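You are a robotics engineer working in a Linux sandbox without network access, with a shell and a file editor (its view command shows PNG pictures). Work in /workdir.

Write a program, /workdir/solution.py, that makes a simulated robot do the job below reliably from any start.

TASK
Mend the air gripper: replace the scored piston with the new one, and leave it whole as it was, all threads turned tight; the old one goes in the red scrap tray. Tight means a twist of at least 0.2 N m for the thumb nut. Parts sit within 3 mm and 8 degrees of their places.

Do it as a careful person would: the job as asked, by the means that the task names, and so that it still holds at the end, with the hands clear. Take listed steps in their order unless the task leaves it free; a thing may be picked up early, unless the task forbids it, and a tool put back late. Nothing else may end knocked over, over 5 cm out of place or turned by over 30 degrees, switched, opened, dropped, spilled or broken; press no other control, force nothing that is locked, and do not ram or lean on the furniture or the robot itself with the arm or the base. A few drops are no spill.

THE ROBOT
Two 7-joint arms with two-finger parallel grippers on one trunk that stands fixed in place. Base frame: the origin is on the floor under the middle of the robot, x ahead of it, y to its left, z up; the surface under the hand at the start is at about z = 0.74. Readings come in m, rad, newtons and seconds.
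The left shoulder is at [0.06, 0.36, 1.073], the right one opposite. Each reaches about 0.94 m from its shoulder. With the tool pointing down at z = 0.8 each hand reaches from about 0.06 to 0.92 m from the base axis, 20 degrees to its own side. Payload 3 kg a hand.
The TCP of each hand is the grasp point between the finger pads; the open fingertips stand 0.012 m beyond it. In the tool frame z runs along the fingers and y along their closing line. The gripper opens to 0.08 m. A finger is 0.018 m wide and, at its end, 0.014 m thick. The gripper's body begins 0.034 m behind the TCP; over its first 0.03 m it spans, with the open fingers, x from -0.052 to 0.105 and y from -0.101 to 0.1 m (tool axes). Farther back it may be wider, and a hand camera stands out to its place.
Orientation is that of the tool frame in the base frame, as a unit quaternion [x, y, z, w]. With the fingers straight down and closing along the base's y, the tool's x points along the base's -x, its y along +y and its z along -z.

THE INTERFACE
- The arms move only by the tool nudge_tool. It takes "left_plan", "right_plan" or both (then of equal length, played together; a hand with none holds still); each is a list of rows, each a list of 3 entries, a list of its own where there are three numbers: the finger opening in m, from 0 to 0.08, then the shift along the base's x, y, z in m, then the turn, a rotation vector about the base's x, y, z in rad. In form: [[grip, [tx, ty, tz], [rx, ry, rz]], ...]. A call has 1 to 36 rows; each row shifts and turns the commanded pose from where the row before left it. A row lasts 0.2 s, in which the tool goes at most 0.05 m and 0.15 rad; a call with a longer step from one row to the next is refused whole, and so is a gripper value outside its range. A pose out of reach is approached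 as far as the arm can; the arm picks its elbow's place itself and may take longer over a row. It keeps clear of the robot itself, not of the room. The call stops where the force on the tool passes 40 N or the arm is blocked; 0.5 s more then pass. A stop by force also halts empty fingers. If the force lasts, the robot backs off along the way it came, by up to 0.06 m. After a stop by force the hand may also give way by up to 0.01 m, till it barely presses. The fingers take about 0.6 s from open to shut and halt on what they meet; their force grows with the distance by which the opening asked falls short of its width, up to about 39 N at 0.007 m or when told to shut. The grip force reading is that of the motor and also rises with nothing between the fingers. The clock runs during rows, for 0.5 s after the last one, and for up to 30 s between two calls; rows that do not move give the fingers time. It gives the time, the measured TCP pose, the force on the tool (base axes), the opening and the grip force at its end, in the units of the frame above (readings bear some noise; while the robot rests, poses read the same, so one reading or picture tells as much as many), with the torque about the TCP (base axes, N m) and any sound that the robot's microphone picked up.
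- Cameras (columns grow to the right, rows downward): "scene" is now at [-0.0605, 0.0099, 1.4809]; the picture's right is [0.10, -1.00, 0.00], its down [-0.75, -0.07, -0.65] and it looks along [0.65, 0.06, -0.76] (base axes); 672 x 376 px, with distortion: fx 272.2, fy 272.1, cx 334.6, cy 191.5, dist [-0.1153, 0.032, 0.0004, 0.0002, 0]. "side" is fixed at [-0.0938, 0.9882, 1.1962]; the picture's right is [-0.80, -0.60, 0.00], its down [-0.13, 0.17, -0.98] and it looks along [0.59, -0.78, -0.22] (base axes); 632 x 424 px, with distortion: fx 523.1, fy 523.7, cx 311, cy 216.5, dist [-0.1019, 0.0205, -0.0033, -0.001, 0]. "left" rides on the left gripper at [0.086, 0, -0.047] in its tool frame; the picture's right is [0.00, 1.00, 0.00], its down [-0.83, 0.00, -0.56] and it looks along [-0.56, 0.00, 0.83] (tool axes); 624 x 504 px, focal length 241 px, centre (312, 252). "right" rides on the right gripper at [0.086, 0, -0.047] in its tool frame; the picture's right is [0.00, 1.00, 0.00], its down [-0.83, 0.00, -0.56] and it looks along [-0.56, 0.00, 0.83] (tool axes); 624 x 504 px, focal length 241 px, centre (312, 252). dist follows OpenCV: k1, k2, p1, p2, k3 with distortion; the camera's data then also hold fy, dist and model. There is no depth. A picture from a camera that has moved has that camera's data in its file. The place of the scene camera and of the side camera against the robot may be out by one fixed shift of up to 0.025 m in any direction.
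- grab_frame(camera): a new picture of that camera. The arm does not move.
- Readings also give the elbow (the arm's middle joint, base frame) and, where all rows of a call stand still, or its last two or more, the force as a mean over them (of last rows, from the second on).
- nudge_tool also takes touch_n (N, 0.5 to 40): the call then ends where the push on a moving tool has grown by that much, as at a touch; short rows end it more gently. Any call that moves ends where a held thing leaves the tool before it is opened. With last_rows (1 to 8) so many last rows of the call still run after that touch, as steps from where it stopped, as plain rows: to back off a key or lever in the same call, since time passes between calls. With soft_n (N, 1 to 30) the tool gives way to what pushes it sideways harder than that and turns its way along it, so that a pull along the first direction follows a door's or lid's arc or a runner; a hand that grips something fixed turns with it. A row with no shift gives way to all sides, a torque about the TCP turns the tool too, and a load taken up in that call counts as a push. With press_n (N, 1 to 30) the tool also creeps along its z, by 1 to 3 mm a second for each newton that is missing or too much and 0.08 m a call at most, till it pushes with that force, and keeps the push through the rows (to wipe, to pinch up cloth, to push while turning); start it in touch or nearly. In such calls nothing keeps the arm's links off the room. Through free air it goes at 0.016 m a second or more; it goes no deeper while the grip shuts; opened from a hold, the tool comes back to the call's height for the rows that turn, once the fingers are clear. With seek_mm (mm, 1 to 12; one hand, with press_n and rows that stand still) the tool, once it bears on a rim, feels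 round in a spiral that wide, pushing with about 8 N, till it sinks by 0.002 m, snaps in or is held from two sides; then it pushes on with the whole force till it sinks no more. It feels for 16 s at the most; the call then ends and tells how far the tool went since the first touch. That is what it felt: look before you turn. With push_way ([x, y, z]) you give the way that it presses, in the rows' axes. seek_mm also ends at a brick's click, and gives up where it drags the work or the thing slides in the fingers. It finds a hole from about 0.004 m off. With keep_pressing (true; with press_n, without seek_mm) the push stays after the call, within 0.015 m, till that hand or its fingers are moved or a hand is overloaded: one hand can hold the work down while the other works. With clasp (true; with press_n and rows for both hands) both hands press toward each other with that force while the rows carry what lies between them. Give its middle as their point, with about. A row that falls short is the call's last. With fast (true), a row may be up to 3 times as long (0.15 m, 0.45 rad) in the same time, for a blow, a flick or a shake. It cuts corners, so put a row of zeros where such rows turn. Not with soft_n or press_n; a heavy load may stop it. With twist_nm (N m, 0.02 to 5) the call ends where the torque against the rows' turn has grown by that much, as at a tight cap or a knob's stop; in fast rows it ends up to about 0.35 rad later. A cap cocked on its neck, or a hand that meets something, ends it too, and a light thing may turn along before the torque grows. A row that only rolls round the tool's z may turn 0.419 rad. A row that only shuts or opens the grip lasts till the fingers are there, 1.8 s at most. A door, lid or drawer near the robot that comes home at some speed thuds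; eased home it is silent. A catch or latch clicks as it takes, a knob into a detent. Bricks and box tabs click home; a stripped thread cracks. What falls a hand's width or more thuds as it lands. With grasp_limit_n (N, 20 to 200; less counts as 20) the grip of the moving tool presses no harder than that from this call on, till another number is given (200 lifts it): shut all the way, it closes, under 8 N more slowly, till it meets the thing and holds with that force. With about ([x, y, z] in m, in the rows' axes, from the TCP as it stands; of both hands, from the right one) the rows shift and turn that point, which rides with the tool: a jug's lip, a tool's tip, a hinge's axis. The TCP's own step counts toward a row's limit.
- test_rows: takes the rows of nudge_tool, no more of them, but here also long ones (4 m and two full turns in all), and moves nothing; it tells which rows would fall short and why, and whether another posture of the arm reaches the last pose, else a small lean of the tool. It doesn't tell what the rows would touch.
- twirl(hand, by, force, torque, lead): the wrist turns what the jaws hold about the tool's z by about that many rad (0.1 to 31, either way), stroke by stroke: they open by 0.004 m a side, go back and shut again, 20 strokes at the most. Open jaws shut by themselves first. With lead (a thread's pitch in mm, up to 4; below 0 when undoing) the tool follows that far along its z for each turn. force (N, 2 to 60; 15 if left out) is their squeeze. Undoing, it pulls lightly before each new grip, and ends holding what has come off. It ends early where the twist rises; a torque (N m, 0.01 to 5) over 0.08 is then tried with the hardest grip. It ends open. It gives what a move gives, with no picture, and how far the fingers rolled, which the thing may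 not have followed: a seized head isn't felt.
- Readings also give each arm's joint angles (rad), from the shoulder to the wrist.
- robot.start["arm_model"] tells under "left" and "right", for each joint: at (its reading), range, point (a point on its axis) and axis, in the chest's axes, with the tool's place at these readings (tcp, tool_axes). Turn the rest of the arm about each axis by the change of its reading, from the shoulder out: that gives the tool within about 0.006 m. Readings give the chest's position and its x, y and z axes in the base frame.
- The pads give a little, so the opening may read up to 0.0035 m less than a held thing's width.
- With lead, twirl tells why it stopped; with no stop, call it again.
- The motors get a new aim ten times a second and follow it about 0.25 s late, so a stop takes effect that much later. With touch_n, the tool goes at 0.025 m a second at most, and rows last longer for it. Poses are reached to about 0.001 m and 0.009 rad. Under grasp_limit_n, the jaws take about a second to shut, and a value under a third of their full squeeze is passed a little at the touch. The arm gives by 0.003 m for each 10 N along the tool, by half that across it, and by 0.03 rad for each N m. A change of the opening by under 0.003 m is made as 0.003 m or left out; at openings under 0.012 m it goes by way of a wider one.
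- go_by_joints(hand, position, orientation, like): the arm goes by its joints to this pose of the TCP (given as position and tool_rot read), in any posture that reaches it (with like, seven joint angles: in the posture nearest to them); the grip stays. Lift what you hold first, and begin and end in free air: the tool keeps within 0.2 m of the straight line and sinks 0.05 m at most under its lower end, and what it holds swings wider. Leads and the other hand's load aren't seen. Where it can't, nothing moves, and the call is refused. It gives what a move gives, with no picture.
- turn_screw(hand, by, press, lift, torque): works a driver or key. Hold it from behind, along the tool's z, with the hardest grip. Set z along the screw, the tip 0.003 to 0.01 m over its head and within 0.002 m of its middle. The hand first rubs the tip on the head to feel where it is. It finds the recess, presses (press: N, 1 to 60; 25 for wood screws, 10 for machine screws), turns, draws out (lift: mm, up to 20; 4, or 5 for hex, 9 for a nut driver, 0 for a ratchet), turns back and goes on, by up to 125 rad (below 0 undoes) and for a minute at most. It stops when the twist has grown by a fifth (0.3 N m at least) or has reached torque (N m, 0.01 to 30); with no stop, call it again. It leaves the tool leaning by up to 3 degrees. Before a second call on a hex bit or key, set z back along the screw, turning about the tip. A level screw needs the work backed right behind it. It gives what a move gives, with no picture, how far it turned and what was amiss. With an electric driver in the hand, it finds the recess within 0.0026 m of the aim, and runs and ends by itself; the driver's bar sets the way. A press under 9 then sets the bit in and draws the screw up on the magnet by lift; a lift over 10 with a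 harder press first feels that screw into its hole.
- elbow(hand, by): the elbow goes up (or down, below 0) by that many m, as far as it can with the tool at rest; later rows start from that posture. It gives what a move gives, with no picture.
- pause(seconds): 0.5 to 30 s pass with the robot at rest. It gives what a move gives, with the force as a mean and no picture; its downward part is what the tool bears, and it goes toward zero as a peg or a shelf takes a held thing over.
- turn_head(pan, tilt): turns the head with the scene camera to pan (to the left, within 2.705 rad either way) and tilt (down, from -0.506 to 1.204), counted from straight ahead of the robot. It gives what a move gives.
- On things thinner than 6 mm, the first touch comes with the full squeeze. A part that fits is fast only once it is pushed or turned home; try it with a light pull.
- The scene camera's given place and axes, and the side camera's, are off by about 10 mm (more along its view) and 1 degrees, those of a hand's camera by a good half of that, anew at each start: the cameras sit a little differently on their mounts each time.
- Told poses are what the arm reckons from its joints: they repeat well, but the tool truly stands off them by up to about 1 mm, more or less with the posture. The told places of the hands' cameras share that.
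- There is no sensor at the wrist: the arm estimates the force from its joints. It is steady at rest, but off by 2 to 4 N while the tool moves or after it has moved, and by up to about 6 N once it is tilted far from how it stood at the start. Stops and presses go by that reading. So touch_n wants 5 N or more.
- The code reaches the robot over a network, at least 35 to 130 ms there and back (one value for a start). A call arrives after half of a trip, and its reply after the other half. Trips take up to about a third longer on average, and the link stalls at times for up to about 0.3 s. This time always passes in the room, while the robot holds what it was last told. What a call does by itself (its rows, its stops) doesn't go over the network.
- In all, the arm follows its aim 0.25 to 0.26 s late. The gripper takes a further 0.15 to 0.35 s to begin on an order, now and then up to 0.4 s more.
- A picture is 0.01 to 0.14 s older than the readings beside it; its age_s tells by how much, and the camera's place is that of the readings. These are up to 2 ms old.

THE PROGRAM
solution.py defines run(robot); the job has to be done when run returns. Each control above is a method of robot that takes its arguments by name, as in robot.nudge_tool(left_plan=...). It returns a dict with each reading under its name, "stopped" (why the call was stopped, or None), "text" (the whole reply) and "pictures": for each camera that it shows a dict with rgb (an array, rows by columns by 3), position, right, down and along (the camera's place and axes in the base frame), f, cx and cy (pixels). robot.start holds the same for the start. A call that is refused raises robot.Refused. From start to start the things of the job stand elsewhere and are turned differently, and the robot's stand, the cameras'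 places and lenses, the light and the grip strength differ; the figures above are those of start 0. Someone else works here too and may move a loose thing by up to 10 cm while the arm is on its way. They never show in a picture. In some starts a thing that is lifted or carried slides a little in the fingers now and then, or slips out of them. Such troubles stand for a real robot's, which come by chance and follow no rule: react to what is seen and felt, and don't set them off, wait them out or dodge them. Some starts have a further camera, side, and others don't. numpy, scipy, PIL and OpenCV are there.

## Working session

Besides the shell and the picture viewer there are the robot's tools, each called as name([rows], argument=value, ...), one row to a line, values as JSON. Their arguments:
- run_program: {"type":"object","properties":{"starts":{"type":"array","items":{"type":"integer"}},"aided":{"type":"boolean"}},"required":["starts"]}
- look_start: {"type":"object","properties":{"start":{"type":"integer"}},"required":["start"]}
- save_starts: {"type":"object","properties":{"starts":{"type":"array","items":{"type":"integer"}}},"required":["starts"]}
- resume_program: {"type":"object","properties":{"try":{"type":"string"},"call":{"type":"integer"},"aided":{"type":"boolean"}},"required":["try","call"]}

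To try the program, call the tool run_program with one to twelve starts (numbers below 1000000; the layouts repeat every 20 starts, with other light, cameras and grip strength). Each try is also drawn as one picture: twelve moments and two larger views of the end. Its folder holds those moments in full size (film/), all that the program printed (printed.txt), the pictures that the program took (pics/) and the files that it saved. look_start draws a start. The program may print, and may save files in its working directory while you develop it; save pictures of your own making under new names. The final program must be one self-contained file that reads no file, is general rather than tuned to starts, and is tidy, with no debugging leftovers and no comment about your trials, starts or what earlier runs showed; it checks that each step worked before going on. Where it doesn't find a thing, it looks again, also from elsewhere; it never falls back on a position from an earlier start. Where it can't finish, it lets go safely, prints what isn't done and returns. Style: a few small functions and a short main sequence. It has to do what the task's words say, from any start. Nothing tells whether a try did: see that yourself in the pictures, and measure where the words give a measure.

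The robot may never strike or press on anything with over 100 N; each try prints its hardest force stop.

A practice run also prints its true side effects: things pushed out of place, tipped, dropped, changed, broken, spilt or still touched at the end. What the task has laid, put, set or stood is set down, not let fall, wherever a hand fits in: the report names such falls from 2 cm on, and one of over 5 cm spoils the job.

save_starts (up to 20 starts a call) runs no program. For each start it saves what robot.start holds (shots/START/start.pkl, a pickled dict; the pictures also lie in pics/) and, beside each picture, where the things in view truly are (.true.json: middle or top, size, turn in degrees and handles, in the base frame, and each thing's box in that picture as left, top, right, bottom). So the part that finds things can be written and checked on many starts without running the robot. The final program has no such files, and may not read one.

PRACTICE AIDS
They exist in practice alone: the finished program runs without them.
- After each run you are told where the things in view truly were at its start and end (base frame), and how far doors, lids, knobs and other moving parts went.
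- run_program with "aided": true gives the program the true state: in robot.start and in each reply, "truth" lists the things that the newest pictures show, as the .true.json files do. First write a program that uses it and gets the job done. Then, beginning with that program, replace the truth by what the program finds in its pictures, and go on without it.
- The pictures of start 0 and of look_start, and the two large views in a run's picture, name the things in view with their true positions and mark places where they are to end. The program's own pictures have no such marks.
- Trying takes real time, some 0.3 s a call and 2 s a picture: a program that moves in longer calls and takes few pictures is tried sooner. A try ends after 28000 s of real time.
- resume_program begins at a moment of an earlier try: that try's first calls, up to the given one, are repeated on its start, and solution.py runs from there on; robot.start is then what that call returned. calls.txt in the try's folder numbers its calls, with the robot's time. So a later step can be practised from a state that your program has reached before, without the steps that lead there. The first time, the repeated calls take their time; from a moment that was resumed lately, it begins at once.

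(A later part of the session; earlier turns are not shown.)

```bash
cd /workdir && cat src/g_handle.py src/h_main.py
```

```text
# ---------------------------------------------------------------- handling

OPEN = 0.02                # by how much the fingers open wider than a part
SWING, LEAD = 48, 1.25 * MM * 96 / 360    # a stroke on a nut runs from -SWING to SWING, and moves it by LEAD
LOOSE = pose((0, 0, 0.008))               # a nut on the tip of its stud, from its seat
NUDGES = MM * np.array([(0, 0), (0, 1.3), (0, -1.3), (1.2, 0), (-1.2, 0), (0, 2.6), (0, -2.6)])


class Fitter(Bench):
    """Takes parts and puts them where they belong."""

    def __init__(self, robot, parts, body, nuts):
        super().__init__(robot, parts)
        self.body, self.nuts, self.studs = body, nuts, {nut: [] for nut in nuts}

    def hand_for(self, part, place, held):
        """The pose of the hand that has the part at the place, given how it sits in the fingers."""
        usual = self.body.pose @ Hand(0, 0, 0).pose @ held
        hand = Hand.at(part.aligned(place, usual) @ inv(held), part.width + OPEN)
        return Hand(*(hand[:3] + (place - hand.pose @ held)[:3, 3]), *hand[3:])

    def grasps(self, part, goal):
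        """The grasps that have room, each with a cost that is least where the part can go straight to its goal."""
        place, opening = part.pose, min(part.width + OPEN, 0.08)
        lying, point = 25 < tilt(place) < 155, apply(place, part.grip)
        first = np.arctan2(*place[1::-1, 2 if lying else 1]) / DEG
        highest = max(point[2], apply(place, part.shape.middle)[2]) + 0.008
        terrain, bulk = self.terrain(), self.bulk(self.arms[0], opening)
        for turn, lean in box(range(0, 360, 180 if lying or part.turns < 3 else 15), (0, 12, -12, 25, -25, 38, 50)):
            hand = Hand(*point, wrapped(first + turn), lean, opening)
            hand = hand.but(up=max(0, rise(terrain, apply(hand.pose, bulk))))
            if hand.z < highest:
                end = self.hand_for(part, goal, inv(hand.pose) @ place)
                twist = abs(end.yaw - WORK_YAW) + abs(hand.yaw - WORK_YAW) / 2
                yield abs(end.lean) + twist / 10 + (hand.z - point[2]) / MM, hand

    def close_on(self, arm, part):
        hand = arm.hand
        arm.move(hand.but(grip=0))
        if not arm.holds():
            raise Trouble(f"the fingers closed without the {part.name}")
        # The fingers centre the part between them, but along them it stays where it was.
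        missed = (inv(arm.pose) @ hand.pose)[:3, 3] * (1, 0, 1)
        part.base, part.offset = arm, pose(missed) @ inv(hand.pose) @ part.pose

    def pick(self, part, goal):
        arms = sorted(self.arms, key=lambda arm: not arm.spans(Hand(*goal[:3, 3])))
        choices = ((arm, hand) for _, hand in sorted(self.grasps(part, goal)) for arm in arms if arm.reaches(hand))
        arm, hand = next(choices, (None, None))
        if not arm:
            raise Trouble(f"there is no room to grasp the {part.name}")
        self.travel(arm, hand)
        arm.move(hand, step=0.01, touch_n=10)
        if arm.pose[2, 3] > hand.z + 0.003:
            raise Trouble(f"the hand met something on its way to the {part.name}")
        if part in self.nuts and self.on_stud(part):
            self.unscrew(arm, part)
        else:
            self.close_on(arm, part)
        return arm

    def in_fingers(self, arm, part):
        """The part's pose in the tool's frame, as the picture has it."""
        if not arm.holds():
            raise Trouble(f"the {part.name} has slipped out")
        motion, match = fit([self.look(arm)], [(part.shape, part.pose)], self.things(part), arm.pose,
                            (3, 0, 4, 0, 6, 0))
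        return inv(arm.pose) @ motion @ part.pose

    def follow_slide(self, arm, part, seen):
        """Compare the part's place in the fingers with how it was seen before, and allow for any slide."""
        now = self.in_fingers(arm, part)
        if part.apart(now, seen) < 0.0015:
            return seen
        part.offset = now @ inv(seen) @ part.offset
        return now

    def lower(self, arm, part, hand, within):
        """Go down till it touches, and tell whether that was within so much of the hand's height."""
        arm.move(hand.but(z=arm.hand.z, grip=0), step=0.01)
        arm.move(hand.but(up=-within, grip=0), step=0.005, touch_n=8)
        if not arm.holds():
            raise Trouble(f"the {part.name} has slipped out")
        return arm.pose[2, 3] < hand.z + within

    def release(self, arm, part, base=None):
        part.set(part.settled(part.pose), base)
        arm.move(arm.hand.but(grip=min(arm.gap + OPEN, 0.08)))

    def put(self, arm, part, base, seat, seen):
        """Put the part in its place, trying a little to each side where it catches. Tell whether it is in."""
        for nudge in NUDGES:
            hand = self.hand_for(part, base.pose @ seat, part.offset)
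            if abs(hand.lean) > 12 or not arm.reaches(hand) or base is self.body and arm is not self.arms[0]:
                break
            self.travel(arm, hand.but(grip=0))
            seen = self.follow_slide(arm, part, seen)
            hand = self.hand_for(part, pose((*nudge, 0)) @ base.pose @ seat, part.offset)
            if self.lower(arm, part, hand, 0.004 if base is self.body else 0.01):
                if part not in self.nuts or self.screw_on(arm, part):
                    self.release(arm, part, base)
                    return True
        return False

    def free_spot(self, arm, part, goal):
        """The pose of the hand that stands the part on the bare table near its goal, as upright as it can."""
        hand = self.hand_for(part, goal, part.offset)
        hand = Hand(0, 0, 0, np.clip(hand.yaw, -135 if arm.sign > 0 else -90, 0), np.clip(hand.lean, -25, 50), 0)
        points = apply(hand.pose, self.bulk(arm, min(arm.gap + OPEN, 0.08)))
        height, terrain = TABLE - points[:, 2].min(), widened(self.terrain(), 0.02)
        spots = GRID[::4, ::4].reshape(-1, 2)
        spots = spots[spots[:, 0] < self.body.pose[0, 3]]
        for x, y in spots[np.argsort(np.linalg.norm(spots + (hand.pose @ part.offset - goal)[:2, 3], axis=1))]:
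            hand = hand.but(x=x, y=y, z=height)
            if arm.spans(hand) and rise(terrain, points + hand[:3]) < MM and arm.reaches(hand):
                return hand
        raise Trouble(f"there is no room to put the {part.name} down")

    def set_down(self, arm, part, goal, seen):
        self.travel(arm, self.free_spot(arm, part, goal))
        self.follow_slide(arm, part, seen)
        hand = self.free_spot(arm, part, goal)
        self.travel(arm, hand)
        if not self.lower(arm, part, hand, 0.01):
            raise Trouble(f"something is in the way under the {part.name}")
        self.release(arm, part)

    def let_go(self):
        """Set down whatever is still held, and take the open hands up."""
        for arm in self.arms:
            for part in self.carried_by(arm):
                if arm.holds():
                    arm.move(arm.hand.but(up=-0.15), step=0.005, touch_n=8)
                self.release(arm, part)
            if arm.hand.grip == 0:
                arm.move(arm.hand.but(grip=0.04))

    def arrived(self, part, base, seat):
        if base is None:
            return tilt(part.pose) < 8 and part.pose[2, 3] < TABLE + 0.005
        if base is self.body:
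            return part.apart(part.pose, base.pose @ seat) < 0.0025
        return (np.abs(apply(inv(base.pose) @ part.pose, part.shape.middle)) < base.shape.size / (2, 2, 1)).all()

    def bring(self, part, base=None):
        """Get a part into its seat on the body, into the tray or, with no base, onto the table."""
        seat = part.seat if base in (None, self.body) else pose((0, 0, 0.004))
        for _ in range(8):
            try:
                if base not in (None, self.body):
                    self.confirm(base)
                self.confirm(part)
                if self.arrived(part, base, seat):
                    return part.set(part.pose, base)
                goal = (base or self.body).pose @ seat
                arm = self.pick(part, goal)
                seen = self.in_fingers(arm, part)
                if not (base and self.put(arm, part, base, seat @ LOOSE if part in self.nuts else seat, seen)):
                    self.set_down(arm, part, goal, seen)
            except Trouble as trouble:
                print(f"Trying again: {trouble}.")
                self.let_go()
        raise Trouble(f"the {part.name} is not in its place")

    # ------------------------------------------------------------ the thumb nuts

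    def on_stud(self, nut):
        x, y, z = (inv(self.body.pose @ nut.seat) @ nut.pose)[:3, 3]
        return np.hypot(x, y) < 0.005 and z > -0.005

    def regrip(self, arm, nut, way):
        """Take the nut at the start of a stroke. The way is 1 to undo it and -1 to do it up."""
        yaw = Hand.at(self.body.pose @ Hand(0, 0, 0).pose, 0).yaw - way * SWING
        start = Hand(*apply(nut.pose, nut.grip), yaw, grip=nut.width + 0.01)
        nut.set(nut.pose)
        opened = arm.hand.but(grip=start.grip)
        arm.move(opened, start.but(yaw=opened.yaw), start, start.but(grip=0), turn=24)
        if not arm.holds():
            raise Trouble(f"the fingers closed without the {nut.name}")
        nut.set(pose((*arm.pose[:2, 3], nut.pose[2, 3])), arm)

    def comes_off(self, arm):
        height = arm.hand.z
        arm.move(arm.hand.but(up=0.005))
        return arm.pose[2, 3] > height + 0.0033

    def unscrew(self, arm, nut):
        """Turn the nut till a light pull takes it off. The fingers centre on it, which shows where its stud is."""
        loose = (self.body.pose @ nut.seat @ LOOSE)[2, 3]
        for _ in range(45):
            self.regrip(arm, nut, 1)
            height, gripped = nut.pose[2, 3], arm.pose[:2, 3]
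            arm.move(arm.hand.but(yaw=arm.hand.yaw + 2 * SWING), turn=24)
            self.studs[nut] += [gripped, arm.pose[:2, 3]]
            if self.comes_off(arm):
                return
            nut.set(pose((*np.mean(self.studs[nut][-8:], axis=0), min(height + LEAD, loose))))
        raise Trouble(f"the {nut.name} does not come off")

    def screw_on(self, arm, nut):
        """Start the nut on its thread and turn it tight. Tell whether the thread has caught."""
        pressed, seat = arm.hand.but(up=-MM, lean=0), self.body.pose @ nut.seat
        arm.move(pressed)
        arm.move(pressed.but(yaw=pressed.yaw + SWING), pressed.but(yaw=pressed.yaw - SWING), turn=24)
        if self.comes_off(arm):
            return False
        for count in range(45):
            nut.set(seat @ pose((0, 0, max(LOOSE[2, 3] - LEAD * (count + 1), 0))))
            self.regrip(arm, nut, -1)
            stiff = arm.move(arm.hand.but(yaw=arm.hand.yaw - 2 * SWING, up=-LEAD), turn=24, twist_nm=0.4)
            if stiff and self.tighten(arm, nut):
                nut.set(seat)
                return True
        raise Trouble(f"the {nut.name} does not get tight")

    def tighten(self, arm, nut):
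        """Turn on in small steps, and tell whether the nut stands up to a lasting twist."""
        self.regrip(arm, nut, -1)
        twists = []
        for _ in range(8):
            arm.move(arm.hand.but(yaw=arm.hand.yaw - 3))
            twists.append(arm.twist)
        return np.mean(twists[4:]) > 0.3

    def true_up(self):
        """Correct the body's pose by where the fingers have felt its studs."""
        felt = [np.median(self.studs[nut], axis=0) for nut in self.nuts]
        x, y = felt[0] - felt[1]
        self.body.set(pose((*np.mean(felt, axis=0), TABLE), (0, 0, np.arctan2(-x, y))))


# ---------------------------------------------------------------- the job

def mend(robot):
    body, tray = Part("air gripper", BODY), Part("scrap tray", TRAY, grip=(0, 0, 80))
    old, new = (Part(name, Shape(colours, *PISTON), (0, 0, 24), (0, 0, 45), 13.2, 360, [(107, 0, 0)])
                for name, colours in (("scored piston", "tan black"), ("new piston", "steel")))
    guide = Part("guide plate", GUIDE, (0, 0, 56), (0, 0, 15.5), 54)
    wedge = Part("wedge", WEDGE, (0, 0, 71.2), (0, 0, 18.3), 24, 2, [(0, 90, 0), (119, 0, 0), (180, 0, 0)])
    jaws = [Part("jaw", Shape("black tan", *JAW), (0, y, 68), (0, -6, 52), 23.8, 1,
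                 [(0, 90, 0), (0, -90, 0), (92, 0, 0), (-113, 0, 0)], heading)
            for y, heading in ((30.5, 0), (-30.5, 180))]
    cover = Part("cover plate", COVER, (0, 0, 90), (0, 66, 13.3), 53.6)
    nuts = [Part("thumb nut", NUT, (0, y, 98), (0, 0, 19.5), 24.5, 360, [(90, 0, 0), (180, 0, 0)]) for y in (70, -70)]
    body.colours, body.height = GUIDE.colours, 0.07
    for part in (old, guide, wedge, *jaws, cover, *nuts):
        part.base, part.offset = body, part.seat
    fitter = Fitter(robot, [body, tray, old, new, guide, wedge, *jaws, cover, *nuts], body, nuts)
    return fitter


def run(robot):
    fitter = mend(robot)
    body, tray, old, new, guide, wedge, jaw1, jaw2, cover, nut1, nut2 = fitter.parts
    jaws, nuts = [jaw1, jaw2], [nut1, nut2]
    try:
        views = fitter.survey()
        for part in (body, tray, new):
            fitter.find(part, views)
        for nut in nuts:
            fitter.bring(nut)
        fitter.true_up()
        for part in (cover, *jaws):
            fitter.bring(part)
        wedge.base, wedge.offset = guide, pose((0, 0, 0.0125))
        fitter.bring(guide)
        fitter.bring(old, tray)
        for part in (new, guide):
            fitter.bring(part, body)
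        wedge.base, wedge.offset = body, wedge.seat
        for part in (wedge, *jaws[::-1], cover, *nuts[::-1]):
            fitter.bring(part, body)
    except Trouble as trouble:
        print(f"The air gripper is not mended: {trouble}.")
        fitter.let_go()
    for arm in fitter.arms:
        fitter.cross(arm, arm.rest)
```

```bash
cd /workdir && cat harness.py build.py sub.py rp.py; cat t8.py
```

```text
# ================= development harness
import builtins, pickle, time, traceback, functools
def log(*a):
    with open("log.txt", "a") as f: builtins.print(*a, file=f)
def print(*a):
    log("PRINT", *a); builtins.print(*a)
fv = lambda v, n=1: '[' + ' '.join(f'{x:.{n}f}' for x in v) + ']'
DEV = dict(truth=[], n=0, calls=0, time=0, fitter=None, depth=0)
TN = {'thumb nut': ('thumb nut', .021), 'cover plate': ('cover plate', .008), 'guide plate': ('guide plate', .034), 'jaw': ('gripper jaw', .078),
      'new piston': ('new piston', .06), 'scored piston': ('scored piston', .06), 'wedge': ('brass wedge', .017), 'scrap tray': ('red scrap tray', .035), 'air gripper': ('cover plate', .188)}
def err(part, place=None):
    place = part.pose if place is None else place
    name, h = TN[part.name]; c = apply(place, (0, 0, h / 2))
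    L = [t for t in DEV['truth'] if t['name'] == name]
    s = f"{part.name} at {fv(c*1000,0)} h{np.degrees(np.arctan2(place[1,0],place[0,0])):.0f} t{tilt(place):.0f}"
    if not L: return s
    t = min(L, key=lambda t: np.linalg.norm(t['centre'] - c))
    return s + f" ERR {fv((c - t['centre'])*1000)} true y{t['yaw']} t{t['tilt']}"
class Spy:
    def __init__(s, robot): s.r = robot; s.start = robot.start; s.Refused = robot.Refused
    def __getattr__(s, k):
        def call(**kw):
            if k == 'nudge_tool' and 'inject' in DEV: DEV['inject'](s.r, kw)
            rep = getattr(s.r, k)(**kw); DEV['calls'] += 1
            if rep.get('truth'): DEV['truth'] = rep['truth']
            DEV['time'] = rep.get('time', DEV['time']); DEV['last'] = rep
            if k == 'test_rows' and 'every row' not in rep['text']: log('   test_rows:', rep['text'][:200].replace('\n', ' '))
            return rep
        return call
def wrap(cls, name, after=None, before=None):
    f = getattr(cls, name)
    @functools.wraps(f)
    def g(*a, **k):
        if before: before(*a, **k)
        r = f(*a, **k)
        if after: after(r, *a, **k)
        return r
    setattr(cls, name, g)
def moved(r, arm, *hands, **k):
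    l = DEV['last']; h = hands[-1]
    heard = [x for x in l['text'].split('\n') if x.startswith('heard')]
    log(f"    . c{DEV['calls']} t={DEV['time']} {arm.side[0]} p={fv(arm.pose[:3,3]*1000)} e={fv((arm.pose[:3,3]-h[:3])*1000)} y{h.yaw:.0f} l{h.lean:.0f} F={fv(l[arm.side+'_contact_force'],0)} Mz={arm.twist:.2f} gap={arm.gap*1000:.1f} {heard or ''}", ('STOP ' + str(l['stopped'])[:70]) if r else '')
def looked(v, arm):
    DEV['n'] += 1; f = DEV['fitter']
    pickle.dump(dict(rgb=v.rgb, f=v.focal, cx=v.centre[0], cy=v.centre[1], camera=v.camera, tool=arm.pose, gap=arm.gap, truth=DEV['truth'], poses=[p.pose for p in f.parts], call=DEV['calls']), open(f"{DEV['n']:03d}.pkl", 'wb'))
    log(f"   pic {DEV['n']} c{DEV['calls']}")
wrap(Arm, 'move', moved); wrap(Arm, 'look', looked)
wrap(Fitter, '__init__', lambda r, s, *a: DEV.update(fitter=s))
wrap(Bench, 'fit_at_rest', lambda r, s, views, part, guess, *a: a or log(f"  fit {r[0]:.2f} moved {part.apart(r[1], guess)*1000:.1f} {err(part, r[1])}"))
wrap(Bench, 'examine', lambda r, s, part, *a: log(f"  examined -> {r} {err(part)}"), lambda s, part, spot, *a: log(f"  examine {part.name} {fv(spot*1000,0)}"))
wrap(Bench, 'find', None, lambda s, part, *a: log(f" find {part.name}"))
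wrap(Bench, 'confirm', lambda r, s, part: log(f" confirmed {err(part)}"))
wrap(Fitter, 'bring', None, lambda s, part, base=None: log(f"BRING {part.name} -> {base and base.name} t={DEV['time']} c{DEV['calls']} wall={time.time()-DEV['t0']:.0f}"))
wrap(Fitter, 'in_fingers', lambda r, s, arm, part: log(f"  in fingers: seen-believed {fv((r-part.offset)[:3,3]*1000)} pitch {turn_of(r@inv(part.offset))[1]/DEG:.1f} {err(part)}"))
wrap(Fitter, 'follow_slide', lambda r, s, arm, part, seen: r is seen or log(f"  SLIDE {part.apart(r,seen)*1000:.1f} {err(part)}"))
wrap(Fitter, 'lower', lambda r, s, arm, part, hand, w: log(f"  lowered {'ok' if r else 'BLOCKED'} short {(arm.pose[2,3]-hand.z)*1000:.1f}"))
wrap(Fitter, 'tighten', lambda r, *a: log(f"  tighten {r}"))
wrap(Fitter, 'true_up', lambda r, s: log(f"TRUE_UP {fv(s.body.pose[:3,3]*1000)} {turn_of(s.body.pose)[2]/DEG:.2f} n={[len(v)//2 for v in s.studs.values()]}"), lambda s: log(f"before {fv(s.body.pose[:3,3]*1000)} {turn_of(s.body.pose)[2]/DEG:.2f}"))
_run = run
def run(robot):
    DEV['t0'] = time.time()
    try: _run(Spy(robot))
    except Exception: print(traceback.format_exc())
    log('END', DEV['time'], 'calls', DEV['calls'], 'wall', round(time.time() - DEV['t0']), 'cpu', round(time.process_time()))
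import sys,glob
src=''.join(open(f).read() for f in sorted(glob.glob('/workdir/src/*.py')))
open('/workdir/prog.py','w').write(src)
open('/workdir/solution.py','w').write(src+''.join(open('/workdir/'+f).read() for f in sys.argv[1:]))
print(len(src.split('\n')),'lines; longest',max(map(len,src.split('\n'))))
def sub(p,a,b):
    p='/workdir/src/'+p if '/' not in p else p
    s=open(p).read(); assert s.count(a)==1,(p,s.count(a),a); open(p,'w').write(s.replace(a,b))
def between(p,a,z,b):
    p='/workdir/src/'+p if '/' not in p else p
    s=open(p).read(); i=s.index(a); j=s.index(z,i); open(p,'w').write(s[:i]+b+s[j:])
from prog import *
import pickle,glob,sys,time
np.set_printoptions(precision=1,suppress=True,linewidth=200)
class R:
    def __init__(s,n): s.start=pickle.load(open(f'/workdir/shots/{n%20}/start.pkl','rb'))
def pic(run,n): return pickle.load(open(f'/workdir/runs/{run}/{n:03d}.pkl','rb'))
def count(run): return len(glob.glob(f'/workdir/runs/{run}/[0-9]*.pkl'))
def view(p): return View(p,p['camera'],[(PALM,p['tool']),*fingers(p['tool'],p['gap'])])
def setp(f,p):
    for q,T in zip(f.parts,p['poses']): q.set(T)
def replay(f,run,upto):
    for n in range(1,upto+1):
        p=pic(run,n); v=view(p); f.arms[0].look=lambda:v; f.look(f.arms[0]); setp(f,p); f.terrain()
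def overlay(v,items,s=1):
    im=cv2.resize((255*(v.rgb[:,:,::-1]/255.)**0.7).astype(np.uint8),None,fx=s,fy=s,interpolation=cv2.INTER_CUBIC)
    for sh,T in items:
        p,n,rim=v.outline(sh,T,items)
        for q,r in zip(v.project(p),rim): cv2.circle(im,tuple(np.round(((q+0.5)*s-0.5)*16).astype(int)),12,(0,0,255) if r else (255,0,255),-1,cv2.LINE_AA,4)
    return im[::-1,::-1].copy()
def tile(ims,c,f='/workdir/v/a.png'):
    H=max(i.shape[0] for i in ims);W=max(i.shape[1] for i in ims)
    ims=[np.pad(i,((0,H-i.shape[0]),(0,W-i.shape[1]),(0,0))) for i in ims]; ims+=[ims[0]*0]*(-len(ims)%c)
    cv2.imwrite(f,np.vstack([np.hstack(ims[k:k+c]) for k in range(0,len(ims),c)]))
TN = {'thumb nut': ('thumb nut', .021), 'cover plate': ('cover plate', .008), 'guide plate': ('guide plate', .034), 'jaw': ('gripper jaw', .078),
      'new piston': ('new piston', .06), 'scored piston': ('scored piston', .06), 'wedge': ('brass wedge', .017), 'scrap tray': ('red scrap tray', .035), 'air gripper': ('cover plate', .188)}
def err(p,part,place):
    name,h=TN[part.name]; c=apply(place,(0,0,h/2)); L=[t for t in p['truth'] if t['name']==name]
    if not L: return np.full(3,np.nan),np.nan
    t=min(L,key=lambda t:np.linalg.norm(t['centre']-c)); return (c-t['centre'])*1000,t['tilt']
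from rp import *
f=mend(R(0)); ims=[]
for run in ('014_start0','014_start15','014_start6'):
    k=0
    for n in range(1,count(run)+1):
        p=pic(run,n)
        if not 0.01<p['gap']<0.06: continue
        setp(f,p); part=min(f.parts[2:],key=lambda q:np.linalg.norm(apply(q.pose,q.grip)-p['tool'][:3,3])); v=view(p)
        if part.name=='new piston': k+=1
        if k>3: break
        if 'piston' not in part.name and run!='014_start6': continue
        r=[fit([v],[(part.shape,part.pose)],f.things(part),p['tool'],sp,bl) for sp,bl in (((.6,.3,.6,0,.6,0),FINE[2:]),((2,0,4,0,15,0),(5,5)+FINE))]
        e,t=err(p,part,part.pose); print(run[4:],n,part.name,e,t,'|',*[f"{m:.2f} {part.apart(M@part.pose,part.pose)*1000:.1f} t{tilt(M@part.pose):.0f} |" for M,m in r])
        if 'new' in part.name and k<3: ims.append(overlay(v,[(part.shape,part.pose)],2)[200:640,420:830])
tile(ims,3)
```

View /workdir/start0/pics/000_left.png

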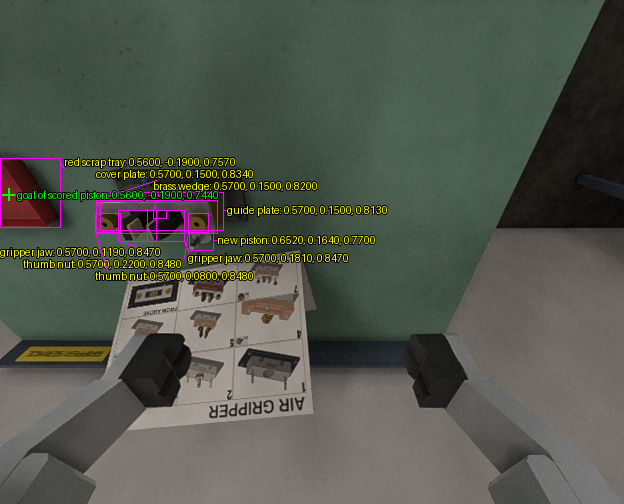

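```bash
cd /workdir && ls runs | tail -20; for s in 15 0; do echo == $s; grep -v '^    \. \|^   pic' runs/014_start$s/log.txt | sed -n '/BRING new piston/,$p' | cut -c1-170 | head -90; done
```

```text
010_start5
010_start6
010_start8
011_start0
011_start10
011_start13
011_start14
011_start15
011_start17
011_start19
011_start2
011_start3
011_start5
011_start6
011_start8
012_start19
013_start15
014_start0
014_start15
014_start6
== 15
BRING new piston -> air gripper t=599.8 c422 wall=1079
  fit 0.70 moved 0.8 new piston at [422 57 770] h-2 t1 ERR [-0.0 -1.3 -0.2] true y113.0 t0
 confirmed new piston at [422 57 770] h-0 t0 ERR [0.1 -0.6 0.0] true y113.0 t0
  in fingers: seen-believed [1.2 -0.0 -1.7] pitch -1.3 new piston at [422 57 770] h-0 t0 ERR [0.7 -0.6 -0.0] true y113.0 t0
  in fingers: seen-believed [-4.7 -0.0 -4.4] pitch -10.1 new piston at [570 50 836] h0 t0 ERR [-0.1 0.1 -0.1] true y113.0 t0
  SLIDE 4.7 new piston at [570 49 838] h0 t9 ERR [-0.1 -1.4 2.5] true y113.0 t0
  lowered BLOCKED short 32.7
  in fingers: seen-believed [5.8 0.0 -5.6] pitch 1.1 new piston at [570 50 836] h-0 t0 ERR [-0.0 -2.3 2.2] true y114.0 t11
  SLIDE 5.6 new piston at [570 52 841] h-0 t2 ERR [-0.0 0.3 6.9] true y114.0 t11
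  lowered BLOCKED short 37.1
  in fingers: seen-believed [3.5 -0.0 -4.4] pitch -3.4 new piston at [570 51 836] h0 t0 ERR [0.4 -0.3 6.6] true y115.0 t11
  SLIDE 4.0 new piston at [570 54 839] h0 t2 ERR [0.4 2.6 9.7] true y115.0 t11
  lowered BLOCKED short 37.7
  in fingers: seen-believed [2.0 0.0 -3.2] pitch -3.2 new piston at [570 50 836] h0 t0 ERR [-0.4 2.7 9.6] true y115.0 t13
  SLIDE 2.1 new piston at [570 51 837] h0 t2 ERR [-0.4 4.1 11.4] true y115.0 t13
  lowered BLOCKED short 40.4
  in fingers: seen-believed [4.0 0.0 -5.5] pitch -5.7 new piston at [571 50 836] h0 t0 ERR [-0.2 3.3 11.4] true y115.0 t15
  SLIDE 5.6 new piston at [571 54 841] h0 t5 ERR [-0.2 7.3 15.9] true y115.0 t15
  lowered BLOCKED short 43.7
  in fingers: seen-believed [3.1 -0.0 11.8] pitch -2.5 new piston at [570 -129 782] h0 t0 ERR [-0.4 -0.3 12.3] true y146.0 t63
  SLIDE 11.7 new piston at [570 -112 785] h0 t16 ERR [-0.5 16.6 14.9] true y146.0 t63
  lowered ok short 5.3
  fit 0.36 moved 2.6 new piston at [569 297 775] h-3 t1 ERR [0.1 21.3 21.2] true y-155.0 t108
  examine new piston [570 295 775]
  fit 0.48 moved 0.9 new piston at [570 281 754] h1 t106 ERR [0.6 4.7 -0.0] true y-155.0 t108
  fit 0.47 moved 1.2 new piston at [570 281 754] h1 t108 ERR [1.0 5.4 0.1] true y-155.0 t108
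  fit 0.48 moved 1.0 new piston at [570 281 754] h0 t106 ERR [0.5 4.7 0.2] true y-155.0 t108
  fit 0.29 moved 3.8 new piston at [573 246 753] h-171 t106 ERR [3.9 -30.4 -0.6] true y-155.0 t108
  examined -> True new piston at [570 281 754] h0 t106 ERR [0.5 4.7 0.2] true y-155.0 t108
 confirmed new piston at [570 281 754] h0 t106 ERR [0.5 4.7 0.2] true y-155.0 t108
  in fingers: seen-believed [-3.3 -0.0 -3.9] pitch 1.3 new piston at [570 281 754] h0 t106 ERR [-0.1 4.7 1.2] true y-155.0 t107
  in fingers: seen-believed [-3.0 -0.0 -4.6] pitch 1.6 new piston at [469 34 785] h0 t43 ERR [0.2 2.9 -4.1] true y133.0 t45
  lowered ok short -4.9
  fit 0.21 moved 9.6 new piston at [473 44 770] h-5 t43 ERR [5.7 -28.5 -0.0] true y150.0 t0
  examine new piston [471 34 770]
  fit 0.71 moved 0.6 new piston at [466 72 771] h13 t0 ERR [-0.8 0.4 0.6] true y150.0 t0
  fit 0.40 moved 1.7 new piston at [462 58 770] h-12 t42 ERR [-4.5 -14.0 -0.1] true y150.0 t0
  fit 0.39 moved 2.0 new piston at [479 79 753] h116 t107 ERR [11.9 6.9 -16.8] true y150.0 t0
  fit 0.39 moved 1.9 new piston at [481 77 753] h109 t107 ERR [13.7 4.8 -17.3] true y150.0 t0
  examined -> True new piston at [466 72 770] h0 t0 ERR [-1.0 0.3 0.0] true y150.0 t0
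 confirmed new piston at [466 72 770] h0 t0 ERR [-1.0 0.3 0.0] true y150.0 t0
  in fingers: seen-believed [0.3 -0.0 -1.3] pitch -1.2 new piston at [466 72 770] h0 t0 ERR [0.3 0.3 0.0] true y150.0 t0
  in fingers: seen-believed [-6.1 -0.0 -2.1] pitch -7.9 new piston at [570 50 836] h-0 t0 ERR [-0.0 0.1 -0.3] true y149.0 t0
  SLIDE 4.3 new piston at [570 47 836] h-0 t7 ERR [-0.0 -2.9 0.3] true y149.0 t0
  lowered BLOCKED short 31.2
  in fingers: seen-believed [4.1 0.0 -6.6] pitch -2.2 new piston at [570 50 836] h-0 t0 ERR [0.2 -3.0 -0.4] true y149.0 t7
  SLIDE 6.6 new piston at [570 54 841] h-0 t1 ERR [0.2 0.6 5.3] true y149.0 t7
  lowered BLOCKED short 35.6
  in fingers: seen-believed [3.3 -0.0 -4.5] pitch -1.0 new piston at [570 51 836] h0 t0 ERR [-0.1 -0.1 5.7] true y150.0 t10
  SLIDE 4.2 new piston at [570 53 839] h0 t0 ERR [-0.1 2.1 9.3] true y150.0 t10
  lowered BLOCKED short 32.1
  in fingers: seen-believed [2.9 -0.0 -5.2] pitch -2.5 new piston at [571 50 836] h0 t0 ERR [-0.3 2.0 9.1] true y149.0 t10
  SLIDE 4.8 new piston at [571 52 840] h0 t1 ERR [-0.3 4.4 13.3] true y149.0 t10
  lowered BLOCKED short 43.4
  in fingers: seen-believed [1.7 -0.0 -4.0] pitch -7.9 new piston at [571 50 836] h-0 t0 ERR [-0.4 4.8 13.2] true y149.0 t11
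  SLIDE 4.4 new piston at [571 54 839] h-0 t7 ERR [-0.3 8.9 15.9] true y149.0 t11
  lowered BLOCKED short 41.8
  in fingers: seen-believed [5.0 0.0 12.2] pitch 0.5 new piston at [569 -129 783] h0 t0 ERR [0.1 0.6 12.5] true y162.0 t61
  SLIDE 13.3 new piston at [569 -112 787] h0 t14 ERR [0.1 18.4 16.3] true y162.0 t61
  lowered BLOCKED short 13.1
PRINT Trying again: something is in the way under the new piston.
  fit 0.30 moved 13.0 new piston at [568 274 770] h3 t0 ERR [1.0 15.6 16.0] true y-167.0 t108
  examine new piston [570 286 770]
  fit 0.63 moved 0.4 new piston at [567 258 754] h177 t107 ERR [-0.3 -0.4 -0.4] true y-167.0 t108
  fit 0.63 moved 0.8 new piston at [567 258 753] h177 t107 ERR [-0.3 -0.5 -0.7] true y-167.0 t108
  fit 0.63 moved 8.1 new piston at [567 258 754] h177 t107 ERR [-0.3 -0.3 -0.4] true y-167.0 t108
  fit 0.41 moved 1.1 new piston at [579 248 753] h60 t107 ERR [11.5 -10.3 -0.9] true y-167.0 t108
  examined -> True new piston at [567 258 753] h177 t107 ERR [-0.3 -0.5 -0.7] true y-167.0 t108
 confirmed new piston at [567 258 753] h177 t107 ERR [-0.3 -0.5 -0.7] true y-167.0 t108
  in fingers: seen-believed [-2.4 -0.0 2.5] pitch -3.6 new piston at [566 258 753] h177 t107 ERR [-0.1 -0.4 -0.6] true y-169.0 t108
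  in fingers: seen-believed [-4.9 0.0 3.3] pitch -3.8 new piston at [469 31 785] h0 t32 ERR [0.2 -0.7 -0.1] true y-35.0 t32
  SLIDE 2.5 new piston at [469 29 785] h0 t32 ERR [0.2 -3.2 0.2] true y-35.0 t32
  lowered ok short -0.2
  fit 0.16 moved 4.7 new piston at [468 34 775] h-1 t32 ERR [-2.5 -32.2 5.3] true y-70.0 t0
  examine new piston [470 29 776]
  fit 0.69 moved 0.6 new piston at [471 66 770] h1 t0 ERR [-0.2 0.1 0.2] true y-70.0 t0
  fit 0.41 moved 1.7 new piston at [486 72 752] h110 t105 ERR [15.4 5.9 -17.7] true y-70.0 t0
  fit 0.42 moved 1.6 new piston at [487 72 752] h110 t105 ERR [15.7 5.9 -17.5] true y-70.0 t0
  fit 0.41 moved 1.2 new piston at [471 55 774] h-0 t30 ERR [0.4 -10.9 4.2] true y-70.0 t0
  examined -> True new piston at [471 66 770] h0 t0 ERR [-0.1 0.1 0.0] true y-70.0 t0
 confirmed new piston at [471 66 770] h0 t0 ERR [-0.1 0.1 0.0] true y-70.0 t0
  in fingers: seen-believed [-2.6 -0.0 0.5] pitch -0.4 new piston at [471 66 770] h0 t0 ERR [-0.2 0.0 0.0] true y-70.0 t0
  in fingers: seen-believed [-5.4 -0.0 -3.6] pitch -9.7 new piston at [569 50 836] h0 t0 ERR [-0.7 0.2 -0.3] true y-70.0 t0
  SLIDE 4.9 new piston at [569 52 839] h0 t9 ERR [-0.7 2.3 3.0] true y-70.0 t0
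  lowered BLOCKED short 31.5
  in fingers: seen-believed [1.4 -0.0 -5.9] pitch -0.8 new piston at [570 50 836] h-0 t0 ERR [0.0 2.2 3.2] true y-70.0 t8
  SLIDE 7.3 new piston at [570 54 843] h-0 t0 ERR [0.0 5.5 9.8] true y-70.0 t8
  lowered BLOCKED short 12.6
  in fingers: seen-believed [0.2 0.0 -4.5] pitch -1.8 new piston at [570 50 835] h-0 t0 ERR [-0.1 5.0 10.5] true y-70.0 t8
  SLIDE 5.6 new piston at [570 53 840] h-0 t1 ERR [-0.1 7.7 15.4] true y-70.0 t8
== 0
BRING new piston -> air gripper t=511.3 c353 wall=940
  fit 0.74 moved 0.7 new piston at [652 164 770] h2 t1 ERR [-0.2 0.4 0.2] true y118.0 t0
 confirmed new piston at [652 164 770] h0 t0 ERR [0.3 0.1 0.0] true y118.0 t0
  in fingers: seen-believed [-2.7 -0.0 -0.5] pitch -2.8 new piston at [653 164 770] h0 t0 ERR [-0.2 0.1 0.0] true y118.0 t1
  in fingers: seen-believed [-5.2 0.0 -2.3] pitch -7.7 new piston at [570 151 836] h0 t0 ERR [0.3 0.1 -0.3] true y118.0 t1
  SLIDE 2.5 new piston at [570 151 837] h0 t5 ERR [0.3 0.1 1.2] true y118.0 t1
  lowered BLOCKED short 32.1
  in fingers: seen-believed [-2.3 0.0 -1.3] pitch -5.6 new piston at [570 151 836] h0 t0 ERR [-0.4 -0.3 0.9] true y119.0 t6
  SLIDE 1.5 new piston at [570 152 836] h0 t3 ERR [-0.4 1.4 1.3] true y119.0 t6
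  lowered BLOCKED short 31.2
  in fingers: seen-believed [-0.6 0.0 -2.9] pitch -1.9 new piston at [570 151 836] h0 t0 ERR [0.1 0.8 1.1] true y120.0 t10
  SLIDE 2.7 new piston at [570 152 838] h0 t1 ERR [0.1 2.1 3.5] true y120.0 t10
  lowered BLOCKED short 26.0
  in fingers: seen-believed [-2.2 -0.0 -2.2] pitch -2.1 new piston at [570 151 836] h0 t0 ERR [-0.1 2.2 4.4] true y120.0 t8
  lowered BLOCKED short 34.0
  in fingers: seen-believed [-2.3 -0.0 -2.5] pitch -2.7 new piston at [570 151 837] h0 t0 ERR [0.2 2.7 4.7] true y120.0 t8
  SLIDE 1.7 new piston at [570 151 838] h0 t0 ERR [0.2 2.7 6.3] true y120.0 t8
  lowered BLOCKED short 25.8
  in fingers: seen-believed [-2.7 0.0 -0.7] pitch -3.1 new piston at [570 151 836] h0 t1 ERR [0.6 3.3 5.3] true y120.0 t7
  lowered BLOCKED short 35.6
  in fingers: seen-believed [0.6 0.0 -3.7] pitch -3.3 new piston at [570 151 836] h-0 t0 ERR [0.4 2.2 5.6] true y121.0 t10
  SLIDE 4.3 new piston at [570 154 839] h-0 t0 ERR [0.4 5.2 8.7] true y121.0 t10
  lowered BLOCKED short 42.2
  in fingers: seen-believed [-3.0 -0.0 8.1] pitch 3.9 new piston at [520 -33 781] h-0 t0 ERR [0.7 5.5 8.7] true y122.0 t9
  SLIDE 2.9 new piston at [520 -30 781] h-0 t0 ERR [0.7 8.6 8.9] true y122.0 t9
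  lowered BLOCKED short 11.3
PRINT Trying again: something is in the way under the new piston.
  fit 0.54 moved 3.3 new piston at [520 -27 780] h1 t1 ERR [0.1 8.3 9.9] true y125.0 t0
  examine new piston [520 -30 781]
  fit 0.71 moved 0.4 new piston at [520 -35 770] h0 t0 ERR [-0.2 -0.1 -0.0] true y125.0 t0
  fit 0.45 moved 1.4 new piston at [519 -33 780] h13 t1 ERR [-0.6 1.7 9.6] true y125.0 t0
  fit 0.41 moved 3.1 new piston at [518 -49 752] h-4 t107 ERR [-2.1 -14.2 -17.9] true y125.0 t0
  fit 0.40 moved 1.8 new piston at [518 -52 753] h-2 t104 ERR [-2.0 -16.5 -17.4] true y125.0 t0
  examined -> True new piston at [520 -35 770] h0 t0 ERR [-0.2 -0.2 0.0] true y125.0 t0
 confirmed new piston at [520 -35 770] h0 t0 ERR [-0.2 -0.2 0.0] true y125.0 t0
  in fingers: seen-believed [1.1 0.0 -1.1] pitch -1.3 new piston at [520 -35 770] h0 t0 ERR [0.7 -0.2 -0.0] true y125.0 t0
  in fingers: seen-believed [-3.8 -0.0 -4.1] pitch -6.5 new piston at [570 151 836] h0 t0 ERR [0.4 -0.3 -0.4] true y125.0 t0
  SLIDE 4.4 new piston at [570 149 839] h0 t5 ERR [0.4 -2.5 2.5] true y125.0 t0
  lowered BLOCKED short 33.2
  in fingers: seen-believed [2.0 -0.0 -2.0] pitch -1.7 new piston at [570 151 836] h-0 t0 ERR [-0.1 -2.5 2.6] true y125.0 t6
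  lowered BLOCKED short 33.9
  in fingers: seen-believed [2.3 -0.0 -3.1] pitch -3.1 new piston at [570 151 836] h0 t0 ERR [0.4 -2.9 2.7] true y125.0 t7
  SLIDE 2.7 new piston at [570 153 838] h0 t1 ERR [0.4 -1.0 4.9] true y125.0 t7
  lowered BLOCKED short 34.0
  in fingers: seen-believed [2.6 0.0 -2.8] pitch -1.7 new piston at [570 151 835] h-0 t0 ERR [-0.0 -1.6 4.3] true y125.0 t10
  SLIDE 2.4 new piston at [570 153 837] h-0 t1 ERR [-0.0 -0.2 6.3] true y125.0 t10
  lowered BLOCKED short 37.4
  in fingers: seen-believed [1.5 -0.0 -1.0] pitch -1.5 new piston at [570 151 836] h0 t0 ERR [0.8 -0.1 6.8] true y126.0 t11
  lowered BLOCKED short 37.2
  in fingers: seen-believed [3.2 0.0 -3.8] pitch -2.2 new piston at [570 151 835] h0 t0 ERR [0.2 -0.1 6.5] true y126.0 t11
  SLIDE 3.6 new piston at [570 153 839] h0 t1 ERR [0.2 2.0 9.5] true y126.0 t11
  lowered BLOCKED short 39.7
  in fingers: seen-believed [2.6 -0.0 -1.8] pitch -3.9 new piston at [570 151 836] h0 t0 ERR [0.3 2.0 9.9] true y126.0 t12
  SLIDE 2.5 new piston at [570 154 837] h0 t2 ERR [0.3 4.6 11.0] true y126.0 t12
  lowered BLOCKED short 38.9
  in fingers: seen-believed [-3.9 0.0 7.6] pitch -7.1 new piston at [541 -33 784] h-0 t0 ERR [0.5 0.5 8.5] true y128.0 t32
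  SLIDE 5.8 new piston at [541 -26 784] h-0 t17 ERR [0.6 7.7 8.7] true y128.0 t32
  lowered BLOCKED short 13.0
PRINT Trying again: something is in the way under the new piston.
  fit 0.37 moved 2.6 new piston at [572 -13 781] h-1 t1 ERR [3.6 26.1 27.8] true y-161.0 t108
  examine new piston [570 -15 781]
  fit 0.48 moved 0.6 new piston at [570 -32 753] h-4 t107 ERR [1.7 6.8 0.5] true y-161.0 t108
  fit 0.49 moved 0.6 new piston at [570 -32 753] h-4 t107 ERR [1.7 6.7 0.2] true y-161.0 t108
  fit 0.48 moved 1.7 new piston at [570 -33 753] h-4 t107 ERR [1.6 6.2 0.2] true y-161.0 t108
  fit 0.30 moved 0.7 new piston at [559 -20 753] h-128 t106 ERR [-9.5 18.9 -0.1] true y-161.0 t108
  examined -> True new piston at [570 -32 753] h-4 t107 ERR [1.7 6.7 0.2] true y-161.0 t108
 confirmed new piston at [570 -32 753] h-4 t107 ERR [1.7 6.7 0.2] true y-161.0 t108
  in fingers: seen-believed [0.0 0.0 -1.1] pitch 1.1 new piston at [570 -32 753] h-4 t107 ERR [0.5 5.6 -0.9] true y-160.0 t107
  in fingers: seen-believed [-4.5 -0.0 -4.9] pitch 1.7 new piston at [570 -73 782] h-0 t57 ERR [0.2 3.8 -4.2] true y141.0 t57
  SLIDE 5.8 new piston at [570 -76 787] h-0 t58 ERR [0.2 1.1 0.8] true y141.0 t57
  lowered ok short -0.2
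  fit 0.44 moved 8.3 new piston at [570 -84 772] h1 t58 ERR [0.3 1.9 6.0] true y162.0 t77
  examine new piston [571 -76 772]
  fit 0.49 moved 3.6 new piston at [585 -111 753] h72 t107 ERR [14.6 -24.9 -13.2] true y162.0 t77
  fit 0.48 moved 3.9 new piston at [585 -110 753] h73 t107 ERR [14.9 -24.2 -13.2] true y162.0 t77
  fit 0.45 moved 1.4 new piston at [554 -96 753] h-82 t107 ERR [-16.1 -9.5 -12.6] true y162.0 t77
  fit 0.45 moved 2.8 new piston at [554 -96 753] h-82 t107 ERR [-16.2 -9.5 -12.6] true y162.0 t77
  examined -> True new piston at [585 -111 753] h72 t107 ERR [14.6 -24.9 -13.2] true y162.0 t77
 confirmed new piston at [585 -111 753] h72 t107 ERR [14.6 -24.9 -13.2] true y162.0 t77
   test_rows: right hand would fall short: row 2 (row 2: the arm would meet the other arm; short by 0.059 m and 0.07 rad; no clear posture reaches the last pose from here
PRINT Trying again: there is no room to grasp the new piston.
  fit 0.44 moved 1.6 new piston at [586 -110 753] h76 t107 ERR [15.7 -23.7 -13.3] true y162.0 t77
  examine new piston [585 -111 753]
  fit 0.41 moved 3.3 new piston at [585 -111 753] h74 t106 ERR [14.9 -24.5 -13.3] true y162.0 t77
  fit 0.36 moved 3.8 new piston at [588 -103 753] h84 t107 ERR [18.2 -16.9 -12.7] true y162.0 t77
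  fit 0.34 moved 1.5 new piston at [577 -79 753] h12 t105 ERR [7.3 7.3 -12.6] true y162.0 t77
  fit 0.41 moved 5.8 new piston at [585 -107 752] h76 t106 ERR [15.3 -20.6 -13.5] true y162.0 t77
  examined -> False new piston at [0 0 -970] h0 t0 ERR [-570.0 86.0 -1736.0] true y162.0 t77
 find new piston
  examine new piston [830 -475 753]
```

```bash
cd /workdir && sed -n '/BRING new piston/,$p' runs/014_start15/log.txt | cut -c1-200 | head -40; sed -n 420,445p runs/014_start15/calls.txt | cut -c1-150; ls runs/012_start19 runs/013_start15; cat runs/013_start15/printed.txt | head -60; cat runs/012_start19/printed.txt | head -40
```

```text
BRING new piston -> air gripper t=599.8 c422 wall=1079
    . c424 t=605.3 r p=[379.6 -519.3 1100.4] e=[-0.4 0.7 0.4] y0 l0 F=[1 1 -1] Mz=-0.18 gap=79.7  
    . c425 t=609.8 l p=[422.4 58.9 845.5] e=[0.3 1.5 0.5] y-90 l0 F=[-0 -0 -1] Mz=0.05 gap=80.0  
   pic 52 c427
  fit 0.70 moved 0.8 new piston at [422 57 770] h-2 t1 ERR [-0.0 -1.3 -0.2] true y113.0 t0
 confirmed new piston at [422 57 770] h-0 t0 ERR [0.1 -0.6 0.0] true y113.0 t0
    . c429 t=613.4 l p=[422.3 58.2 833.0] e=[0.2 0.8 0.1] y-90 l0 F=[0 1 -1] Mz=0.00 gap=33.5  
    . c430 t=616.0 l p=[421.5 57.1 784.7] e=[-0.6 -0.3 -0.3] y-90 l0 F=[-1 0 -0] Mz=0.07 gap=33.5  
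    . c431 t=617.3 l p=[421.6 57.5 784.9] e=[-0.5 0.1 -0.1] y-90 l0 F=[-1 -0 -0] Mz=0.02 gap=13.3  
   pic 53 c433
  in fingers: seen-believed [1.2 -0.0 -1.7] pitch -1.3 new piston at [422 57 770] h-0 t0 ERR [0.7 -0.6 -0.0] true y113.0 t0
    . c435 t=619.9 l p=[421.6 57.8 794.0] e=[-0.5 0.4 -0.7] y-90 l0 F=[-1 0 -2] Mz=0.01 gap=13.3  
    . c436 t=622.2 l p=[569.9 50.2 851.0] e=[-0.2 0.3 0.1] y-90 l-0 F=[-1 -1 -1] Mz=-0.08 gap=13.3  
   pic 54 c438
  in fingers: seen-believed [-4.7 -0.0 -4.4] pitch -10.1 new piston at [570 50 836] h0 t0 ERR [-0.1 0.1 -0.1] true y113.0 t0
  SLIDE 4.7 new piston at [570 49 838] h0 t9 ERR [-0.1 -1.4 2.5] true y113.0 t0
    . c439 t=624.7 l p=[569.7 49.9 851.1] e=[-0.3 0.4 0.2] y-90 l9 F=[-0 1 -2] Mz=-0.02 gap=13.3  
    . c440 t=626.4 l p=[569.9 49.1 839.1] e=[-0.1 -0.4 36.7] y-90 l9 F=[0 0 -1] Mz=0.03 gap=13.3  STOP stopped in row 6 (left hand): the force on the tool changed by as much
  lowered BLOCKED short 32.7
    . c442 t=627.5 l p=[570.0 49.3 848.2] e=[0.1 0.2 -0.2] y-90 l9 F=[0 0 -2] Mz=-0.04 gap=13.3  
    . c443 t=628.7 l p=[570.0 49.4 848.6] e=[-0.0 -0.1 0.2] y-90 l9 F=[1 1 -2] Mz=-0.02 gap=13.3  
   pic 55 c445
  in fingers: seen-believed [5.8 0.0 -5.6] pitch 1.1 new piston at [570 50 836] h-0 t0 ERR [-0.0 -2.3 2.2] true y114.0 t11
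  SLIDE 5.6 new piston at [570 52 841] h-0 t2 ERR [-0.0 0.3 6.9] true y114.0 t11
    . c446 t=630.9 l p=[569.8 49.1 848.1] e=[-0.2 0.5 -0.3] y-90 l6 F=[1 0 -1] Mz=0.09 gap=13.3  
    . c447 t=632.5 l p=[570.5 48.2 838.9] e=[0.5 -0.4 41.1] y-90 l6 F=[0 -1 -0] Mz=0.10 gap=13.3  STOP stopped in row 5 (left hand): the force on the tool changed by as much
  lowered BLOCKED short 37.1
    . c449 t=633.5 l p=[570.3 48.1 843.7] e=[-0.2 -0.1 -0.1] y-90 l6 F=[0 0 -2] Mz=0.00 gap=13.3  
    . c450 t=634.6 l p=[570.4 48.2 843.4] e=[0.4 0.9 -0.4] y-90 l6 F=[-0 0 -2] Mz=-0.03 gap=13.3  
   pic 56 c452
  in fingers: seen-believed [3.5 -0.0 -4.4] pitch -3.4 new piston at [570 51 836] h0 t0 ERR [0.4 -0.3 6.6] true y115.0 t11
  SLIDE 4.0 new piston at [570 54 839] h0 t2 ERR [0.4 2.6 9.7] true y115.0 t11
    . c453 t=636.9 l p=[570.2 43.1 843.9] e=[0.2 0.1 0.1] y-90 l9 F=[-0 0 -2] Mz=0.04 gap=13.3  
    . c454 t=638.4 l p=[570.2 43.4 836.2] e=[0.2 0.4 41.7] y-90 l9 F=[0 -2 -1] Mz=0.09 gap=13.3  STOP stopped in row 5 (left hand): the force on the tool changed by as much
  lowered BLOCKED short 37.7
    . c456 t=639.4 l p=[570.0 43.2 839.9] e=[-0.2 -0.2 -0.5] y-90 l9 F=[0 -0 -1] Mz=0.04 gap=13.3  
    . c457 t=640.5 l p=[569.6 44.3 840.2] e=[-0.4 -0.0 -0.2] y-90 l9 F=[0 0 -0] Mz=0.01 gap=13.3  
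   pic 57 c459
  in fingers: seen-believed [2.0 0.0 -3.2] pitch -3.2 new piston at [570 50 836] h0 t0 ERR [-0.4 2.7 9.6] true y115.0 t13
  SLIDE 2.1 new piston at [570 51 837] h0 t2 ERR [-0.4 4.1 11.4] true y115.0 t13
420 598.7 s nudge_tool
421 599.8 s pause
422 599.8 s grab_frame
423 602.3 s test_rows
424 605.3 s nudge_tool
425 609.8 s nudge_tool
426 610.8 s pause
427 610.9 s grab_frame
428 611.2 s test_rows
429 613.4 s nudge_tool
430 616.0 s nudge_tool
431 617.3 s nudge_tool
432 618.4 s pause
433 618.4 s grab_frame
434 618.7 s test_rows
435 619.9 s nudge_tool
436 622.2 s nudge_tool
437 623.2 s pause
438 623.3 s grab_frame
439 624.7 s nudge_tool
440 626.4 s nudge_tool
441 626.4 s test_rows
442 627.5 s nudge_tool
443 628.7 s nudge_tool
444 629.7 s pause
445 629.8 s grab_frame
runs/012_start19:
calls.txt
film
film.png
log.txt
pics
printed.txt
reach.pkl
solution.py

runs/013_start15:
001_look_new.pkl
002_grip_new.pkl
003_x.pkl
004_x.pkl
005_x.pkl
006_x.pkl
007_x.pkl
008_x.pkl
009_x.pkl
010_x.pkl
011_left_new.pkl
012_look_guide.pkl
013_grip_guide.pkl
014_x.pkl
015_x.pkl
016_x.pkl
017_x.pkl
018_x.pkl
019_x.pkl
020_x.pkl
021_x.pkl
022_left_guide.pkl
023_look_jaw-.pkl
024_grip_jaw-.pkl
025_x.pkl
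026_x.pkl
027_x.pkl
028_x.pkl
029_x.pkl
030_x.pkl
031_x.pkl
032_x.pkl
033_left_jaw-.pkl
034_look_jaw+.pkl
035_grip_jaw+.pkl
036_x.pkl
037_x.pkl
038_x.pkl
039_x.pkl
040_x.pkl
041_x.pkl
042_x.pkl
043_x.pkl
044_left_jaw+.pkl
045_look_cover.pkl
046_grip_cover.pkl
047_x.pkl
048_x.pkl
049_x.pkl
050_x.pkl
051_x.pkl
052_x.pkl
053_x.pkl
054_x.pkl
055_left_cover.pkl
056_look_nut-.pkl
057_grip_nut-.pkl
058_x.pkl
059_x.pkl
060_x.pkl
061_x.pkl
062_x.pkl
063_x.pkl
064_x.pkl
065_x.pkl
066_left_nut-.pkl
calls.txt
film
film.png
log.txt
pics
printed.txt
solution.py
```

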